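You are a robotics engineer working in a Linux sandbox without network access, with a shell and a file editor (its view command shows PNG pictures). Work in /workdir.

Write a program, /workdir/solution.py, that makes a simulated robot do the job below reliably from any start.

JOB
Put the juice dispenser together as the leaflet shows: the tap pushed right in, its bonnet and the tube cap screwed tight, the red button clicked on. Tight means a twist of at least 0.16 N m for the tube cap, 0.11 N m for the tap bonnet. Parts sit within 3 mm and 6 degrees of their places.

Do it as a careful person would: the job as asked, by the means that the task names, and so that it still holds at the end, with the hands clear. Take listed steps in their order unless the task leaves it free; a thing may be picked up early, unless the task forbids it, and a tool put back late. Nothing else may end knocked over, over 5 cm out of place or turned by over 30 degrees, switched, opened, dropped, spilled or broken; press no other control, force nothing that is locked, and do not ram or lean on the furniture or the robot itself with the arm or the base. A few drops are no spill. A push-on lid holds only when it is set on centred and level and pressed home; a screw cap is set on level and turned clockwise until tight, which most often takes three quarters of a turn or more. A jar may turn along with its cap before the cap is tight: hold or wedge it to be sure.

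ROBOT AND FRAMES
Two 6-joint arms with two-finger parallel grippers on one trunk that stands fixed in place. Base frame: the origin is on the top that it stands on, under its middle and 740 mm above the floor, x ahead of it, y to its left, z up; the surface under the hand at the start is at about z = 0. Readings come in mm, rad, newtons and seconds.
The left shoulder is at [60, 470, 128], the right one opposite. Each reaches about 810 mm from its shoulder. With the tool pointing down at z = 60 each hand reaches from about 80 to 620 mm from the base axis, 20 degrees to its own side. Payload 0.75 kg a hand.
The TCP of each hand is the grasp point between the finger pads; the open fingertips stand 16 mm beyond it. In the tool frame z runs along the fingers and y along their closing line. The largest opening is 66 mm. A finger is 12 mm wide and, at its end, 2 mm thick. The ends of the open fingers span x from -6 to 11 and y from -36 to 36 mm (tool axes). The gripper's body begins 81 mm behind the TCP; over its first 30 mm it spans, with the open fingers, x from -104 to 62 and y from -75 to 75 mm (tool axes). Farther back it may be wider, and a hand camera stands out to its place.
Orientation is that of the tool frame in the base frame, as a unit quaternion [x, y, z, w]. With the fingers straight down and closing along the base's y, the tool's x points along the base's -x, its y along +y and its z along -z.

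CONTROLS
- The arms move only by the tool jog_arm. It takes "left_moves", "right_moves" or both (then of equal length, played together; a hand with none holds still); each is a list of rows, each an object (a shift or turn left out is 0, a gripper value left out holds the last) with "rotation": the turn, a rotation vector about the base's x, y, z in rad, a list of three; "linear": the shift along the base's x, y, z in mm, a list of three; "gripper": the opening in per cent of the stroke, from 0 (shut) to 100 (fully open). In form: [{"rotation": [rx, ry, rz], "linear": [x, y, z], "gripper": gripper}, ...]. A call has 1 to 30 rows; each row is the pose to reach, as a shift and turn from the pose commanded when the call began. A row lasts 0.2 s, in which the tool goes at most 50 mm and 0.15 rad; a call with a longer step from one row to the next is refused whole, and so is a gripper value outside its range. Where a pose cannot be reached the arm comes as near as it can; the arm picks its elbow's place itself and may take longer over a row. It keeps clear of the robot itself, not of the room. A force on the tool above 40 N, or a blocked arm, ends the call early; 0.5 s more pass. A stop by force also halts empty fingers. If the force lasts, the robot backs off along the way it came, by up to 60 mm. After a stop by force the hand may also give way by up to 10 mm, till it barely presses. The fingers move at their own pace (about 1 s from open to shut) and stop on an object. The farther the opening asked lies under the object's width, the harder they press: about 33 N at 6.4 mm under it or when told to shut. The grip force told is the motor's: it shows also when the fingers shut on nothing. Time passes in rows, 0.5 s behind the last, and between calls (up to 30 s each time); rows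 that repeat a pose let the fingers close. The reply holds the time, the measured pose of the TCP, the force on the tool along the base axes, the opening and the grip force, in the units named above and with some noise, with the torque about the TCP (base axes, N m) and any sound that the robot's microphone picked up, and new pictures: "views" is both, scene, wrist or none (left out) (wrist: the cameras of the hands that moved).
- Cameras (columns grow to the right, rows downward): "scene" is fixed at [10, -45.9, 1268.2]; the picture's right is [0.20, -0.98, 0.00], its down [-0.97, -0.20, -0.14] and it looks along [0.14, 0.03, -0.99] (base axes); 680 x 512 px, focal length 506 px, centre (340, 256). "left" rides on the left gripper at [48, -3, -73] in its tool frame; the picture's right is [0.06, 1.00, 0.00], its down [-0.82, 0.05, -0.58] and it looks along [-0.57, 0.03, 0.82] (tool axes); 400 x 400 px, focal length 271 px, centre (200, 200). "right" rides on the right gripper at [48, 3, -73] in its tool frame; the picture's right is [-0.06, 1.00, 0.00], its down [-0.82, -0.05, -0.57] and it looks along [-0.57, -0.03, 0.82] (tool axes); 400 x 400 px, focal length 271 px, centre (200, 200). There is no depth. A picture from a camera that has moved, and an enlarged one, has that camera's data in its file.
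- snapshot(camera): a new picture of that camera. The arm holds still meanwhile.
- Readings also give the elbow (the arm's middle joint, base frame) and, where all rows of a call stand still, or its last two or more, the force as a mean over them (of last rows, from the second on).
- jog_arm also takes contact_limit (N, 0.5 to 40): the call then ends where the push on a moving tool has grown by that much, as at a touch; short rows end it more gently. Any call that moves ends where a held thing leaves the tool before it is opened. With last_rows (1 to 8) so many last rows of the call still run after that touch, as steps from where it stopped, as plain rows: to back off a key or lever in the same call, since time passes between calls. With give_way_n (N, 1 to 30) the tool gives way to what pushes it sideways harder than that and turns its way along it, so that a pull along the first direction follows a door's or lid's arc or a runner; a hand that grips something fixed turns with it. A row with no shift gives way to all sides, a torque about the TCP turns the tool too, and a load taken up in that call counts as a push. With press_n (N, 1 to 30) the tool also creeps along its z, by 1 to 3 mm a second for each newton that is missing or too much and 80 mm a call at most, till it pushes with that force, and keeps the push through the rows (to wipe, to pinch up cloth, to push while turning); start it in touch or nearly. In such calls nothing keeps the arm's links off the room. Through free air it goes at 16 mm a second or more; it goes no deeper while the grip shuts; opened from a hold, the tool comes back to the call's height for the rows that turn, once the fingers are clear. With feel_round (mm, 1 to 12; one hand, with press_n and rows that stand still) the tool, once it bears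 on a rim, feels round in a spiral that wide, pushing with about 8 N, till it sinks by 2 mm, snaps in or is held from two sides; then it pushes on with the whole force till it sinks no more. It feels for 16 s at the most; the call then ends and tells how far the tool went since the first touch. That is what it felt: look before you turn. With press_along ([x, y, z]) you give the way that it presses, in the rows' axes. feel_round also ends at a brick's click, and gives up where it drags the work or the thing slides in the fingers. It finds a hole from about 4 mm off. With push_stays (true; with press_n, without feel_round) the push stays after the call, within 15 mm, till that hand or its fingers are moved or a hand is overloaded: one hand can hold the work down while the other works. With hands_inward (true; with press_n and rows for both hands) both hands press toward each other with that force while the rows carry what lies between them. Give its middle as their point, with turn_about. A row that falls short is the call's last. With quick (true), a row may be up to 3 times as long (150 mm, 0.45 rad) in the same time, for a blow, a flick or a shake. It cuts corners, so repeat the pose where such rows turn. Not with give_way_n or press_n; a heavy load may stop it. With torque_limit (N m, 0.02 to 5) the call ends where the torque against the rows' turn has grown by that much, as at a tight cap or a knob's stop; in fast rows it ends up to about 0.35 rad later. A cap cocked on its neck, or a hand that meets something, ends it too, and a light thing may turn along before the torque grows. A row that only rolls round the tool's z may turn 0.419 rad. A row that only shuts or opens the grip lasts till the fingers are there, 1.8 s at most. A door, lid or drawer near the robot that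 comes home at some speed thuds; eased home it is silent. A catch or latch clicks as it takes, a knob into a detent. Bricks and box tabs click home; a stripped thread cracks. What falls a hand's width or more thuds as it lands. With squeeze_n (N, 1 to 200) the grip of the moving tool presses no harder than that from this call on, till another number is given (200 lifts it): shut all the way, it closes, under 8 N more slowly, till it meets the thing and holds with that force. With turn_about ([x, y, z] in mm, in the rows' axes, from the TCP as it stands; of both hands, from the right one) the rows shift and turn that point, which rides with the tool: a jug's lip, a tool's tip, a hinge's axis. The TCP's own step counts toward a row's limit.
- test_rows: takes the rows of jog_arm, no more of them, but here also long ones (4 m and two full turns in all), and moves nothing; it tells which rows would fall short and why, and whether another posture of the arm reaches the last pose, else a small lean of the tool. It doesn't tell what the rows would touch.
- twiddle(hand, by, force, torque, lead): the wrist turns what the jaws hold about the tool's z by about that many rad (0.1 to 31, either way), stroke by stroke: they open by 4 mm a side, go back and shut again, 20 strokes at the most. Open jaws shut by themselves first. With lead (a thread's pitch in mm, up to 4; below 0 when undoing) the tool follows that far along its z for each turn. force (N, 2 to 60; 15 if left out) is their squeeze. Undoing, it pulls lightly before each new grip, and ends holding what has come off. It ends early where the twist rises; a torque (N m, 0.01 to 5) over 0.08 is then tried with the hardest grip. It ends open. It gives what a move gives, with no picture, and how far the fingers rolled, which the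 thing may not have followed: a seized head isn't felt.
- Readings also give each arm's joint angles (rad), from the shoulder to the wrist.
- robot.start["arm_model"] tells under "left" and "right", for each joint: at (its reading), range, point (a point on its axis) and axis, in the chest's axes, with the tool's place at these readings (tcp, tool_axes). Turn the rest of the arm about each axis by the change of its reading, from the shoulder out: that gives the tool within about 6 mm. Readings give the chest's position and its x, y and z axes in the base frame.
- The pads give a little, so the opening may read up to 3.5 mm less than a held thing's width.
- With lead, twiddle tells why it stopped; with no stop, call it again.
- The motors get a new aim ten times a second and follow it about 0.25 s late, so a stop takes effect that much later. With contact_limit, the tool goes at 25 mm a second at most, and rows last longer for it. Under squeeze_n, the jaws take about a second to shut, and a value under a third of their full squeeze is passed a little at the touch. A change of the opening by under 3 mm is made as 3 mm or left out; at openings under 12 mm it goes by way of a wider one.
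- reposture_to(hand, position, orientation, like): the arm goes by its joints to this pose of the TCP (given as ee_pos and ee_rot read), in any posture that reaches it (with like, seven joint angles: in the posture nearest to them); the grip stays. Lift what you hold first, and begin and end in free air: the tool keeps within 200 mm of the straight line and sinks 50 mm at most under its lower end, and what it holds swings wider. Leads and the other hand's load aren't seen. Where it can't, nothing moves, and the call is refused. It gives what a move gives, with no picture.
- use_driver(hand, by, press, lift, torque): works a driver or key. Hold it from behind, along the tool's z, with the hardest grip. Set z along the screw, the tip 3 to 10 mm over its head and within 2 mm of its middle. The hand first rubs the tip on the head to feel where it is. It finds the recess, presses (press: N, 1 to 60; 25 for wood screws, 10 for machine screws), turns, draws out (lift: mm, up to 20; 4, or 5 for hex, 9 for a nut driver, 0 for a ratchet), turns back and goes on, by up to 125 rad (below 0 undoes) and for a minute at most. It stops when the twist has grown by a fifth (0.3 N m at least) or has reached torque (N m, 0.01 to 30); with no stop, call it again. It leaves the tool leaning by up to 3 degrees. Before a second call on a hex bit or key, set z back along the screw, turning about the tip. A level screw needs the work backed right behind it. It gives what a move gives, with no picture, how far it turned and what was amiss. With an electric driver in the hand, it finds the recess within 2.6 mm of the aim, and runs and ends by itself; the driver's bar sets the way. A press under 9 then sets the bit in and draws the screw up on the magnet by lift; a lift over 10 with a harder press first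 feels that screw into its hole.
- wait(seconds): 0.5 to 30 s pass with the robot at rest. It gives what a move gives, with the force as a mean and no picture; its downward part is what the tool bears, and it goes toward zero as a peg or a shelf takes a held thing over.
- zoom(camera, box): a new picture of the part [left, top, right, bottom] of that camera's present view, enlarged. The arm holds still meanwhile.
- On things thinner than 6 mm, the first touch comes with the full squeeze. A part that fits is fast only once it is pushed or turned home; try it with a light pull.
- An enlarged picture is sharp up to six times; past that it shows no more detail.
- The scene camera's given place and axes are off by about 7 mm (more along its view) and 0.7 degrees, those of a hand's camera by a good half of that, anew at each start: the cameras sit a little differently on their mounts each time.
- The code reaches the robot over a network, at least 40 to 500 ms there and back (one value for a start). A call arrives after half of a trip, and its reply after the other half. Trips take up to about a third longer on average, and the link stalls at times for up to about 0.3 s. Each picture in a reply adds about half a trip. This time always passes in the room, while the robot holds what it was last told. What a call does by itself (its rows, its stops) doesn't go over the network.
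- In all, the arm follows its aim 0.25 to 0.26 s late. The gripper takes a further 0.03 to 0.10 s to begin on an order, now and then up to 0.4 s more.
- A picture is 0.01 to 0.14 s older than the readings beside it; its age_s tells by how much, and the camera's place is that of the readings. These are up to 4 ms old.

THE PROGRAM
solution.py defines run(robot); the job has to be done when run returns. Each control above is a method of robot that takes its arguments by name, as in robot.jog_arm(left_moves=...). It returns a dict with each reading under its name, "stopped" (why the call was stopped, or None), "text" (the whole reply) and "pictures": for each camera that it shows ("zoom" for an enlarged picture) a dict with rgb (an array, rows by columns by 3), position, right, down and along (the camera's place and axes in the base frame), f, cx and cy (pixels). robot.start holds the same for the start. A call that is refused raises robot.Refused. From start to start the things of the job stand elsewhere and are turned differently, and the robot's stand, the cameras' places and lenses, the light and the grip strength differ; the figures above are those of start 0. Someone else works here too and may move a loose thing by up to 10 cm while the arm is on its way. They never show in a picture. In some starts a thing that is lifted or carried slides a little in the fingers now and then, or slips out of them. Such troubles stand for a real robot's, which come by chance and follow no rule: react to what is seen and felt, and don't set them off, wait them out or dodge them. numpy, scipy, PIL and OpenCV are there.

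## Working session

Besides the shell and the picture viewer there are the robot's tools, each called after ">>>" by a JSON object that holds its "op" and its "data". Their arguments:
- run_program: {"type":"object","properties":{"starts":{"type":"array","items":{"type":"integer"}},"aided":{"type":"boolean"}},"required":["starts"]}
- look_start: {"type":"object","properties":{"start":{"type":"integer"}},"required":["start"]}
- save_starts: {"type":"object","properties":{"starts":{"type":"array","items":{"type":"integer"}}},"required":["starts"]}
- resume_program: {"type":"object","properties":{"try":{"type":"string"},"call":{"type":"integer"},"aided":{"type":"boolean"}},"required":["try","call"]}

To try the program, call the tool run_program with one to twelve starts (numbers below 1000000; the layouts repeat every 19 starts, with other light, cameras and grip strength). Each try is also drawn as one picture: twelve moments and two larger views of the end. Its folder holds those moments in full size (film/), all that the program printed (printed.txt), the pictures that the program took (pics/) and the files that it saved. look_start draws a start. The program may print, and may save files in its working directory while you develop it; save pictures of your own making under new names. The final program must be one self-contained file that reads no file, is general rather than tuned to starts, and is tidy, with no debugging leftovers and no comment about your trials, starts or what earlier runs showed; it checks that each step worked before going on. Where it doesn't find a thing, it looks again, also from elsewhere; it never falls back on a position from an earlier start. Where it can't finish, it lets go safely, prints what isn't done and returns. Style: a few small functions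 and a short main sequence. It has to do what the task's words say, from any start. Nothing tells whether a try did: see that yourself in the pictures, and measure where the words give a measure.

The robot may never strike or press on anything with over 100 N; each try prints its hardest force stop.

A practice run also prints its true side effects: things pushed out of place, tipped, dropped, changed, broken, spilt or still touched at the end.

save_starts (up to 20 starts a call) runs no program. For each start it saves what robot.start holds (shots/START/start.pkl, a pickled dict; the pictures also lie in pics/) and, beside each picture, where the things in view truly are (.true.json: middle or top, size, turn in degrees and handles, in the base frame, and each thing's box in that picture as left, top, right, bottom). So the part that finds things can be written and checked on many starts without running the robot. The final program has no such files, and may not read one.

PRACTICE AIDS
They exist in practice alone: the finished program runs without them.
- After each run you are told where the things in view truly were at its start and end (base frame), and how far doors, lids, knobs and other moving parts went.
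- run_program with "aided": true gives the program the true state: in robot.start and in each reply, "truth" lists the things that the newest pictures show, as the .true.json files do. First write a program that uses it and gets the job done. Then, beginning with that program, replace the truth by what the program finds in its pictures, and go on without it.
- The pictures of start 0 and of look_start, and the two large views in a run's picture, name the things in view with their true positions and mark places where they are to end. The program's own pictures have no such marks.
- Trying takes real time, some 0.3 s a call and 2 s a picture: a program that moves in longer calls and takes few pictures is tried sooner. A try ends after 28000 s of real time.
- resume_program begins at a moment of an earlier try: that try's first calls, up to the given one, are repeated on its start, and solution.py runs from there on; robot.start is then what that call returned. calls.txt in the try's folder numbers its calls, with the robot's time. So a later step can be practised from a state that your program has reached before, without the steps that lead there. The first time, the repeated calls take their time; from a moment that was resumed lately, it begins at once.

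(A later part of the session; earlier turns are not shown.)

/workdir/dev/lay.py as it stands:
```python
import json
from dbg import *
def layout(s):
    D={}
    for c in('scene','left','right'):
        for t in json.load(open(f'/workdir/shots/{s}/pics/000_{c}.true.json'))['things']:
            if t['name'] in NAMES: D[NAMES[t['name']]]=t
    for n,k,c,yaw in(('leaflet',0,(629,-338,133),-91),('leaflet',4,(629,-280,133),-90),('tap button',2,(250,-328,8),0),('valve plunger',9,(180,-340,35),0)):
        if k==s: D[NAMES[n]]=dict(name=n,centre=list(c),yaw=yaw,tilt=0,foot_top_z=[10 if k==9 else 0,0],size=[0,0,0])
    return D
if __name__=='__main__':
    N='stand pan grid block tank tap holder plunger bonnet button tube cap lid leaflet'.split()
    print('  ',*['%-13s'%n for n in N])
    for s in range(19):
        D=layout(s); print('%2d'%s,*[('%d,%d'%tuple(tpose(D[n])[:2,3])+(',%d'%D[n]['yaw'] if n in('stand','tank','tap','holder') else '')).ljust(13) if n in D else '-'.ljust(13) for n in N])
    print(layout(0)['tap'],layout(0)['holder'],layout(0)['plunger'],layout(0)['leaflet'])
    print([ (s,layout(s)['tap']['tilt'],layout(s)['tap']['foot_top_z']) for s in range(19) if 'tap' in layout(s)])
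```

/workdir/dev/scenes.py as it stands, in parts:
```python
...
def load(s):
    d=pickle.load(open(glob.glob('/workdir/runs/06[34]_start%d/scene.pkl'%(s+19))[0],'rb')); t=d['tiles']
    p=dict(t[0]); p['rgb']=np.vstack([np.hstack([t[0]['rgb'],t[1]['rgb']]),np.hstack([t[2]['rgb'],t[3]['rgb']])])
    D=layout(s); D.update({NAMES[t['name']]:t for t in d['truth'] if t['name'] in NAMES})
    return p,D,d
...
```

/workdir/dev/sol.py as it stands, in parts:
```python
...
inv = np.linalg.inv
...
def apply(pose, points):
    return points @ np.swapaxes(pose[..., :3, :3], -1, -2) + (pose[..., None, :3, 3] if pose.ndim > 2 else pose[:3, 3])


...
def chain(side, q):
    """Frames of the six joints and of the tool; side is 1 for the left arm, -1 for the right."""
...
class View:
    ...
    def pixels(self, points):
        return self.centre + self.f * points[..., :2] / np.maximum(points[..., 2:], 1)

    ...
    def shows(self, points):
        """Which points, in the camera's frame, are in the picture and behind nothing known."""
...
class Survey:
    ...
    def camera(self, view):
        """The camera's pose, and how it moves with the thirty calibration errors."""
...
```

```bash
cd /workdir; for r in 047 051 059 061 062; do echo "=== $r"; cat runs/${r}_start16/solution.py; done; echo === 008; cat runs/008_start14/solution.py
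```

```text
=== 047
import sys; sys.path.insert(0,'/workdir/dev')
from ex import *
def tr(c):
    c.call('snapshot',camera='right'); t=S.truth; return 'bonnet %s %s yaw %s tilt %s | tap %s yaw %s tilt %s'%(t['bonnet']['centre'],t['bonnet']['foot_top_z'],t['bonnet']['yaw'],t['bonnet']['tilt'],t['tap']['centre'],t['tap']['yaw'],t['tap']['tilt'])
def run(robot):
    c=restore(robot,'043_start16/boset'); T=c.things; st=T['stand']; tap=T['tap']; tank=T['tank']; L,R=c.arms; pl=T['plunger']; bo=T['bonnet']
    P0=R.pose; R.held=None; S.calls=410
    for a in c.arms: a.read(robot.start)
    R.command=chain(-1,R.q+R.sag)[-1]; R.set_gap(42)
    P=P0.copy(); P[:3,3]=(139,-7,188.5)
    for stroke in range(8):
        R.glide(P); R.settle(P,(1,1,1)); R.set_gap(0); state(R,'grip'); base=R.command
        for k in range(1,6):
            s=R.jog([base@turn(Z,.2*k)]*3); log('%d %d'%(stroke,k),R.pose[:3,3],'yaw %.1f lag %.1f'%(np.degrees(heading(R.pose)),vec(R.command@inv(R.reading))[5]),'F',R.force,'M',R.moment.tolist(),s)
            if abs(R.moment[2])>.3: break
        log(tr(c)); tight=abs(R.moment[2])>.3
        R.set_gap(41); state(R,'open'); log(tr(c))
        if tight: break
    checkpoint(c,'tight'); shot(c,'right',tag='end')
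=== 051
import sys; sys.path.insert(0,'/workdir/dev')
from ex import *
def tr(c):
    c.call('snapshot',camera='right'); t=S.truth; return 'button %s %s tilt %s | tap %s tilt %s | tank %s tilt %s'%(t['button']['centre'],t['button']['foot_top_z'],t['button']['tilt'],t['tap']['centre'],t['tap']['tilt'],t['tank']['centre'],t['tank']['tilt'])
def run(robot):
    c=restore(robot,'049_start16/buset'); T=c.things; L,R=c.arms
    L.command=chain(1,L.q+L.sag)[-1]; g=L.pose
    L.push(g,-UP,22,15,2); state(L,'braced',g); log('lag',vec(L.command@inv(L.reading)),L.command[:3,3]-L.reading[:3,3]); log(tr(c))
    g=R.pose
    for k in range(14):
        R.push(g,-UP,R.force[2]+.01,15,1.5) if 0 else None
        e=g[:3,3]-R.pose[:3,3]; e[2]=0
        R.jog([nudged(R.command,np.r_[.5*e+(0,0,-2),0,0,0])]*3); state(R,'press %d'%k,g); log('   mean',c.reply.get('right_mean force'),c.reply.get('left_mean force'),L.pose[:3,3],[x for x in c.reply if 'sound' in x]); log(tr(c))
        if R.force[2]>28: break
    checkpoint(c,'pressed')
=== 059
import sys; sys.path.insert(0,'/workdir/dev')
from ex import *
def tr(c):
    c.call('snapshot',camera='right'); t=S.truth; return ' | '.join('%s %s %s yaw %s tilt %s'%(n,t[n]['centre'],t[n]['foot_top_z'],t[n]['yaw'],t[n]['tilt']) for n in('cap','tube','tank'))
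def run(robot):
    c=restore(robot,'052_start16/button'); T=c.things; L,R=c.arms; tank=T['tank']; tube=T['tube']; st=T['stand']; cap=T['cap']
    c.expect(tank,st.pose@shift(z=135),spread(1.2,.3,.001,.04))
    goal0=lambda: tank.pose@shift(z=4)
    goal=fetch(c,R,tube,goal0,np.array([0,0,135.]))
    tool=lambda d,e=(0,0): shift(e[0],e[1],d)@goal()@inv(R.grip)
    c.travel(R,tool(132)); v=c.hand_view(R); c.sight_held(v); c.sight(v,tank); c.sight(v,st); log(tr(c))
    for d in 60,26:
        R.glide(tool(d+3),pace=10); R.settle(tool(d),(1,1,1.5)); state(R,'hover',tool(d)); v=c.hand_view(R); c.sight_held(v); c.sight(v,tank); log(tr(c))
    for e in (0,0),(1.5,0),(-1.5,0),(0,1.5),(0,-1.5):
        R.settle(tool(21,e),(.5,.5,1.5)); log(tr(c))
        R.glide(tool(8,e),pace=3,free=False); state(R,'down',tool(0)); log(tr(c))
        if R.pose[2,3]<tool(13)[2,3]: break
        R.glide(tool(24,e),pace=4)
    R.glide(tool(0,e),pace=3,free=False); state(R,'down',tool(0)); log(tr(c))
    R.relax()
    R.set_gap(50); R.held=None; c.expect(tube,tank.pose@shift(z=4),spread(1,2,.02,.02)); R.glide(shift(z=45)@R.pose); log(tr(c))
    v=c.hand_view(R); assert c.sight(v,tube); log('tube in tank',vec(inv(tank.pose)@tube.pose)); checkpoint(c,'tube')
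    GRASPS['cap']=(48.6,from_above(9,[0],0),ROUND)
    goal0=lambda: tube.pose@shift(z=114)
    cost,g=plan_grasp(c,R,cap,cap.pose,np.array([0,0,25.])); log(cost,pick(c,R,cap,g))
    P=np.array([goal0()@turn(Z,a)@inv(R.grip) for a in ROUND]); q=joints_for(-1,P)
    spin=turn(Z,ROUND[np.abs(q[:,5]+2.5).argmin()])
    tool=lambda d,b=0: shift(z=d)@goal0()@spin@inv(R.grip)@shift(-b)
    c.travel(R,shift(-10,-35,0)@tool(18))
    v=c.hand_view(R); c.sight_held(v); c.sight(v,tube); c.sight(v,tank)
    R.glide(tool(11)); R.settle(tool(9),(.5,.5,1)); state(R,'hover',tool(9)); log(tr(c))
    R.glide(tool(0),pace=3,free=False); state(R,'down',tool(0)); log(tr(c))
    for k in range(1): R.jog([nudged(R.command,np.r_[0,0,-2,0,0,0])]*3); state(R,'lower',tool(0)); log(tr(c))
    checkpoint(c,'capset'); base=R.command; log(np.degrees(R.q))
    for k in range(1,14):
        s=R.jog([base@turn(Z,.4*k)]*3); log('%d'%(k),R.pose[:3,3],'q6 %.1f lag %.1f'%(np.degrees(R.q[5]),vec(R.command@inv(R.reading))[5]),'F',R.force,'M',R.moment.tolist(),s)
        if k%2: log(tr(c))
        if abs(R.moment[2])>.3 or s or abs(R.q[5])>2.6 and k>3: break
    checkpoint(c,'turned')
=== 061
import sys; sys.path.insert(0,'/workdir/dev')
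from ex import *
def tr(c):
    c.call('snapshot',camera='right'); t=S.truth; return ' | '.join('%s %s %s yaw %s tilt %s'%(n,t[n]['centre'],t[n]['foot_top_z'],t[n]['yaw'],t[n]['tilt']) for n in('cap','tube','tank'))+' rel %d'%((t['tube']['yaw']-t['cap']['yaw'])%360)
def run(robot):
    c=restore(robot,'059_start16/capset'); T=c.things; L,R=c.arms; tank=T['tank']; tube=T['tube']; st=T['stand']; cap=T['cap']
    log(tr(c)); assert S.truth['tube']['tilt']<5
    P=R.pose.copy(); P[:3,:3]=(turn(Z,heading(P)+PI)@turn(Y,PI))[:3,:3]; P[:2,3]=tube.pose[:2,3]; R.held=None; log(vec(inv(R.pose)@P))
    for stroke,force in enumerate((14,14,18,25,30,30)):
        for k in range(0,13):
            G=P@turn(Z,.4*k); e=np.r_[G[:3,3]-R.pose[:3,3],vec(G@inv(R.pose@turn(Z,.4*(k>0))))[3:5]*PI/180,0]*.6; e[2]=np.clip((R.force[2]-force)*.25,-3,3)
            cmd=nudged(R.command,e)@turn(Z,.4*(k>0))
            s=R.jog([cmd]*3); log('%d %d'%(stroke,k),R.pose[:3,3],'q6 %.1f lag %.1f'%(np.degrees(R.q[5]),vec(R.command@inv(R.reading))[5]),'F',R.force,'M',R.moment.tolist(),'gap',R.gap,s)
            if k%4==0 or R.moment[2]>.09: log(tr(c))
            if abs(R.moment[2])>.3 or s: break
        if abs(R.moment[2])>.3 or s: break
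        R.relax(); R.set_gap(58); log('open',tr(c)); P[2,3]=S.truth['cap']['centre'][2]+10
        R.follow([joints_for(-1,P)]); R.settle(P,(1,1,1)); R.set_gap(0); state(R,'regrip',P)
    log(tr(c))
=== 062
import sys; sys.path.insert(0,'/workdir/dev')
from ex import *
def tr(c):
    c.call('snapshot',camera='right'); t=S.truth; return ' | '.join('%s %s yaw %s tilt %s'%(n,t[n]['centre'],t[n]['yaw'],t[n]['tilt']) for n in('cap','tube','tank'))+' rel %d'%((t['tube']['yaw']-t['cap']['yaw'])%360)
def run(robot):
    c=restore(robot,'059_start16/capset'); T=c.things; L,R=c.arms; tank=T['tank']; tube=T['tube']; st=T['stand']; cap=T['cap']
    R.held=None
    for a in c.arms: a.read(robot.start)
    R.command=chain(-1,R.q+R.sag)[-1]; log(tr(c)); state(R,'start')
    foot=tube.pose[:3,3]; way=SHOULDER[-1]-foot; a=np.arctan2(way[1],way[0])
    P=R.pose.copy(); P[:3,:3]=(turn(Z,heading(P)+PI)@turn(Y,PI))[:3,:3]; P[:2,3]=tube.pose[:2,3]
    pivot=shift(*foot)@turn(Z,a)@shift(x=20)
    def G(t,r): return pivot@turn(Y,t)@inv(pivot)@P@turn(Z,r)
    def step(t,r,force,tag,prev):
        g=G(t,r); g0=G(*prev); e=np.r_[g0[:3,3]-R.pose[:3,3],to_vector(g0@inv(R.pose))[3:]]; z=g[:3,2]
        e[:3]-=(e[:3]@z)*z; e[3:]-=(e[3:]@z)*z; e*=.5; e[:3]+=z*np.clip((force+R.force@z)*.2,-2,2)
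        s=R.jog([g@inv(g0)@nudged(R.command,e)]*3)
        log(tag,'t %.1f r %.2f'%(np.degrees(t),r),'err',vec(inv(g)@R.pose),'F',R.force@R.pose[:3,:3],'M',np.round(R.moment@R.pose[:3,:3],2).tolist(),'gap',R.gap,s); log('     ',tr(c))
    prev=(0,0)
    for k in range(4): step(0,0,12,'press',prev)
    for t in np.radians([3,6,8,10,11,12,13]): step(t,0,12,'tilt',prev); prev=(t,0)
    for r in np.arange(1,9)*.07:
        step(t,r,12,'twist',prev); prev=(t,r)
        if abs(R.moment@R.pose[:3,2])>.35: break
    for t in np.radians([10,6,3,0]): step(t,r-.05,8,'back',prev); prev=(t,r-.05)
    R.relax(); R.set_gap(58); log('open',tr(c))
=== 008
import sys; sys.path.insert(0,'/workdir/dev')
from lib0 import *
def run(robot):
    b=Bot(robot); h='right'
    def st():
        r=b.call('snapshot',camera='scene'); print([t for t in r['truth'] if 'stand' in t['name']])
    b.joint('left',down([300,380,300]))
    S=T(rz(np.radians(-85)),[269,-43,0])
    G=S@T(rz(np.pi/2)@ry(np.pi),[69,44,147+4])
    U=G.copy(); U[2,3]+=60
    b.joint(h,tocmd(h,U),grip=35,still=2); b.show(h)
    b.line(h,tocmd(h,G@T(None,[0,0,-2])),step=10,still=3); b.show(h)
    b.rows(h,[b.cmd[h]],grip=0); b.show(h,'shut')
    for i in range(6):
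        r=b.line(h,T(None,[20,5,0])@b.cmd[h],step=5,still=2); b.show(h,'drag'); print(r.get('right_mean force'))
    st()
    b.line(h,T(None,[-20,0,0])@b.cmd[h],step=5,still=2)
    b.rows(h,[b.cmd[h]],grip=35); b.show(h,'open')
    b.line(h,T(None,[0,0,60])@b.cmd[h],step=20,still=2); b.show(h,'up')
    st()
    b.save()
```

View /workdir/start0/pics/000_scene.png

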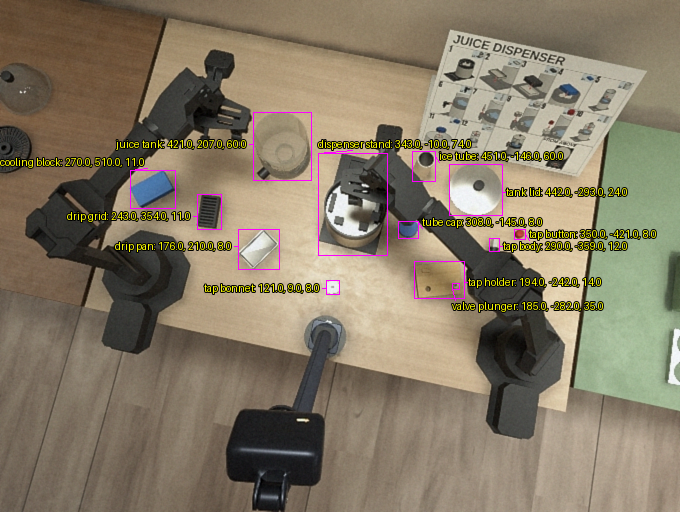

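```bash
cd /workdir; for r in 020 026 027 043 048 049 052; do echo "=== $r"; cat runs/${r}_start16/solution.py; done; cat runs/065_start53/printed.txt | head; cat runs/065_start53/calls.txt | head -30
```

```text
=== 020
import sys; sys.path.insert(0,'/workdir/dev')
from ex import *
def run(robot):
    c=restore(robot,'018_start16/grid'); T=c.things; arm=c.left; st=T['stand']
    for n,rel,mouth in(('block',shift(0,0,112),23),('tank',shift(0,0,135),12)):
        goal=fetch(c,arm,T[n],lambda: st.pose@rel,UP*(mouth+30))
        tool=hover(c,arm,T[n],goal,st,UP,(mouth+30,mouth+12,mouth+3))
        arm.glide(tool(0),pace=3,free=False); state(arm,'down',tool(0))
        arm.jog([arm.command]*3,press_n=4,press_along=[0,0,-1]); state(arm,'pressed',tool(0))
        seen(c,arm,T[n],goal,st)
        release(c,arm,T[n],GRASPS[n][0]+7,UP*50); seen(c,arm,T[n],goal,st); truth(c,n)
        checkpoint(c,n)
=== 026
import sys; sys.path.insert(0,'/workdir/dev')
from ex import *
def run(robot):
    c=restore(robot,'023_start16/taphover'); T=c.things; st=T['stand']; tap=T['tap']; tank=T['tank']; L,R=c.arms
    goal=lambda: tank.pose@shift(0,-TAP_OUT,SPIGOT_HEIGHT); out=-tank.pose[:3,1]; tool=goal()@inv(L.grip); Rm=tank.pose[:3,:3]
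    log('short',L.push(tool,-out,14,6)); state(L,'pushed',tool); truth(c,'tap','tank')
    L.relax(); state(L,'relaxed',tool); truth(c,'tap','tank')
    log('short',L.push(tool,out,8,5,2)); state(L,'pulled',tool); truth(c,'tap','tank'); shot(c,'left')
    log('short',L.push(tool,-out,14,6)); state(L,'pushed',tool); L.relax(); truth(c,'tap','tank')
    seen(c,L,tap,goal,tank); release(c,L,tap,66,-L.pose[:3,2]*50); seen(c,L,tap,goal,tank); truth(c,'tap','tank')
    c.travel(L,shift(250,330,250)@turn(Y,PI))
    checkpoint(c,'tap')
    pl=T['plunger']
    goal=fetch(c,R,pl,lambda: tap.pose@shift(z=-5),UP*55)
    tool=hover(c,R,pl,goal,tap,UP,(55,42,32)); shot(c,'right'); truth(c,'plunger','tap')
    checkpoint(c,'plhover')
=== 027
import sys; sys.path.insert(0,'/workdir/dev')
from ex import *
def run(robot):
    c=restore(robot,'026_start16/plhover'); T=c.things; st=T['stand']; tap=T['tap']; tank=T['tank']; L,R=c.arms; pl=T['plunger']; bo=T['bonnet']
    side(c,L,apply(tap.pose,np.array([0,0,30.])),np.array([0,-1,-.2])); top=apply(tap.pose,np.array([0,0,25.]))
    zoomed(c,L,top,'side'); zoomed(c,R,top,'top',40)
    tool=shift(z=-37)@R.pose
    log('short',R.push(tool,-UP,8,4)); state(R,'pushed',tool); truth(c,'plunger','tap'); zoomed(c,L,top,'side')
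    R.relax(); release(c,R,pl,20,UP*40); truth(c,'plunger','tap'); zoomed(c,L,top,'side'); zoomed(c,R,top,'top',40)
    checkpoint(c,'plunger')
=== 043
import sys; sys.path.insert(0,'/workdir/dev')
from ex import *
def run(robot):
    c=restore(robot,'027_start16/plunger'); T=c.things; st=T['stand']; tap=T['tap']; tank=T['tank']; L,R=c.arms; pl=T['plunger']; bo=T['bonnet']
    R.glide(shift(z=30)@R.pose)
    swing=adjoint(shift(y=121.5))
    tapcov=swing@spread(1.5,.5,.003,.05)@swing.T+spread(1,.7,.015,.01)
    c.expect(tap,st.pose@shift(0,-121.5,155),tapcov)
    c.expect(pl,tap.pose@shift(z=-6.3),spread(1.5,1,.03,.01))
    G=from_above(9,[0],0)
    cost,P=best_turn(c,R,bo,bo.pose,G,[shift(z=60)],55); g=inv(bo.pose)@P[0]
    log(pick(c,R,bo,g)); log('grip',vec(R.grip@g))
    W=tap.pose@shift(z=10)@turn(Z,ROUND)@G[0]; q=joints_for(-1,W)
    log('slack',slack(q).round(2)); log('room',c.clearance(R,q,42,[tap,pl,bo]).round())
    busy=joints_for(-1,np.array([tap.pose@shift(z=z)@turn(Z,ROUND[k])@G[0]@shift(-b) for k,z,b in((12,70,30),(12,50,20),(14,10,0),(11,10,0),(8,10,0))]))
    brace(c,L,10,busy); truth(c,'tank','tap')
    spin=turn(Z,ROUND[12])@G[0]@inv(g)
    tool=over_stem(c,R,spin,-13,-20.5)
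    checkpoint(c,'bothrough')
    goal=shift(*tap.pose[:3,3])@shift(z=20)@shift(*-bo.pose[:3,3])@R.pose
    log('short',R.push(goal,-UP,R.force[2]+5,12,2)); state(R,'pushed',goal); truth(c,'bonnet','plunger','tap','tank')
    log(S.truth['bonnet'])
    zoomed(c,R,apply(bo.pose,np.array([0,0,0.])),'bonnet',70)
    checkpoint(c,'boset')
=== 048
import sys; sys.path.insert(0,'/workdir/dev')
from ex import *
def tr(c):
    c.call('snapshot',camera='right'); t=S.truth; return 'bonnet %s %s yaw %s tilt %s | tap %s yaw %s tilt %s'%(t['bonnet']['centre'],t['bonnet']['foot_top_z'],t['bonnet']['yaw'],t['bonnet']['tilt'],t['tap']['centre'],t['tap']['yaw'],t['tap']['tilt'])
def run(robot):
    c=restore(robot,'043_start16/boset'); P0=c.right.pose
    c=restore(robot,'047_start16/tight'); T=c.things; st=T['stand']; tap=T['tap']; tank=T['tank']; L,R=c.arms; pl=T['plunger']; bo=T['bonnet']
    P=P0.copy(); P[:3,3]=(139,-7,186.5)
    for stroke in range(8):
        R.glide(P); R.settle(P,(1,1,1)); R.set_gap(0); state(R,'grip'); base=R.command
        for k in range(1,6):
            s=R.jog([base@turn(Z,.2*k)]*3); log('%d %d'%(stroke,k),R.pose[:3,3],'yaw %.1f lag %.1f'%(np.degrees(heading(R.pose)),vec(R.command@inv(R.reading))[5]),'F',R.force,'M',R.moment.tolist(),s)
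            if abs(R.moment[2])>.3: break
        log(tr(c)); tight=abs(R.moment[2])>.3
        R.set_gap(41); state(R,'open'); log(tr(c))
        checkpoint(c,'s%d'%stroke)
        if tight: break
    shot(c,'right',tag='end')
=== 049
import sys; sys.path.insert(0,'/workdir/dev')
from ex import *
def run(robot):
    c=restore(robot,'048_start16/s2'); T=c.things; st=T['stand']; tap=T['tap']; tank=T['tank']; L,R=c.arms; pl=T['plunger']; bo=T['bonnet']; bu=T['button']
    R.glide(shift(z=50)@R.pose); state(L,'brace'); log('lag',L.command[:3,3]-L.pose[:3,3])
    c.expect(bo,tap.pose@shift(z=10.5),spread(2,1.5,.02,.02))
    v=c.hand_view(R); c.sight(v,bo); c.sight(v,tap); log('bonnet in tap',vec(inv(tap.pose)@bo.pose))
    goal=lambda: tap.pose@shift(z=33)
    g=fetch(c,R,bu,goal,np.array([0,0,50.])); spin=inv(goal())@g()
    checkpoint(c,'bupicked')
    tool=over_stem(c,R,spin,0,-4.5); log('tool',tool and tool(0)[:3,3])
    checkpoint(c,'buset'); shot(c,'right',tag='set')
=== 052
import sys; sys.path.insert(0,'/workdir/dev')
from ex import *
def run(robot):
    c=restore(robot,'051_start16/pressed'); T=c.things; L,R=c.arms; bu=T['button']; tank=T['tank']; tube=T['tube']
    R.relax(); release(c,R,bu,34,(0,0,60)); L.relax(); L.glide(shift(z=30)@L.pose); truth(c,'button','bonnet','tap','tank')
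    c.travel(L,np.array([-.1,-.4,1.6,0,1.7,0]),66)
    checkpoint(c,'button')
    goal=lambda: tank.pose@shift(z=3)
    for arm in R,L:
        for h in 30,60,90,125,135:
            cost,g=plan_grasp(c,arm,tube,goal(),np.array([0,0,float(h)])); log(arm.name,h,cost,vec(g))
    for n,z in(('cap',117),('lid',112)):
        for h in 10,20,30,50:
            cost,g=plan_grasp(c,R,T[n],tank.pose@shift(z=z),np.array([0,0,float(h)])); log(n,h,cost,vec(g))
    side(c,R,tube.pose[:3,3]+(0,0,20),np.array([1,0,-.3]),(130,160)); shot(c,'right',tag='tube'); zoomed(c,R,tube.pose[:3,3]+(0,0,15),'foot',70)
1 5.1 s jog_arm
2 10.2 s jog_arm
3 10.4 s snapshot
4 12.1 s jog_arm
5 12.3 s snapshot
6 14.8 s jog_arm
7 15.0 s snapshot
8 17.3 s jog_arm
9 17.5 s snapshot
10 19.6 s jog_arm
11 19.8 s snapshot
12 22.1 s jog_arm
13 22.3 s snapshot
14 24.6 s jog_arm
15 24.8 s snapshot
16 27.1 s jog_arm
17 28.6 s jog_arm
18 28.8 s snapshot
19 31.3 s jog_arm
20 31.5 s snapshot
21 33.8 s jog_arm
22 34.0 s snapshot
23 36.1 s jog_arm
24 36.3 s snapshot
25 38.5 s jog_arm
26 38.8 s snapshot
27 41.2 s jog_arm
28 41.5 s snapshot
29 43.7 s jog_arm
30 48.2 s jog_arm
```

```bash
cd /workdir/dev; cat > t12.py <<'E'
from dbg import *
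from lay import layout
ims=[]
for s in (38,40,42,47,50,53,54,55):
    c,scene,views,n=pickle.load(open(f'/workdir/runs/065_start{s}/survey.pkl','rb'))
    for k in (3,4,5,9,10,11):
        v=views[k]; cam=c.survey.camera(v)[0]
        g=np.stack(np.meshgrid(np.arange(0,560,10.),np.arange(-520,520,10.),[0]),-1).reshape(-1,3); v.blockers=[]
        P=apply(inv(cam),g); ok=v.shows(P); uv=v.pixels(P[ok]).astype(int)
        print(np.median(v.rgb[uv[:,1],uv[:,0]],axis=0).astype(int),end=' ')
    print(); ims.append(np.hstack([views[4].rgb,views[10].rgb]))
print(np.round(chain(1,np.array([0,-.2,.9,0,1.9,0]))[-1],2),np.round(chain(1,np.array([0,-.45,1.49,0,2.08,0]))[-1],2))
cv2.imwrite('/workdir/pics/a.png',np.vstack([np.hstack(ims[i:i+2]) for i in(0,2,4,6)])[...,::-1])
E
python3 t12.py
```

```text
[229 193 157] [228 191 156] [213 178 145] [219 184 146] [229 193 153] [247 212 172] 
[199 170 126] [162 139 103] [161 137 102] [178 153 114] [159 137 103] [180 157 121] 
[204 167 136] [185 151 123] [210 172 141] [197 158 128] [187 151 122] [209 170 141] 
[173 146 114] [156 130 100] [174 145 113] [170 142 112] [179 151 119] [176 150 122] 
[194 163 126] [184 157 120] [212 176 133] [199 169 128] [202 172 128] [195 168 129] 
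[197 168 140] [193 165 137] [183 155 127] [184 150 116] [177 145 114] [190 158 127] 
[191 162 133] [185 156 127] [202 170 137] [190 156 125] [178 148 119] [206 179 148] 
[182 152 120] [161 134 106] [180 149 119] [170 146 116] [165 143 113] [180 156 126] 
[[ -0.9   0.    0.5 355. ]
 [  0.    1.    0.  470. ]
 [ -0.5   0.   -0.9 492.2]
 [  0.    0.    0.    1. ]] [[ -1.    0.    0.  246.2]
 [  0.    1.    0.  470. ]
 [ -0.    0.   -1.  376.2]
 [  0.    0.    0.    1. ]]
```

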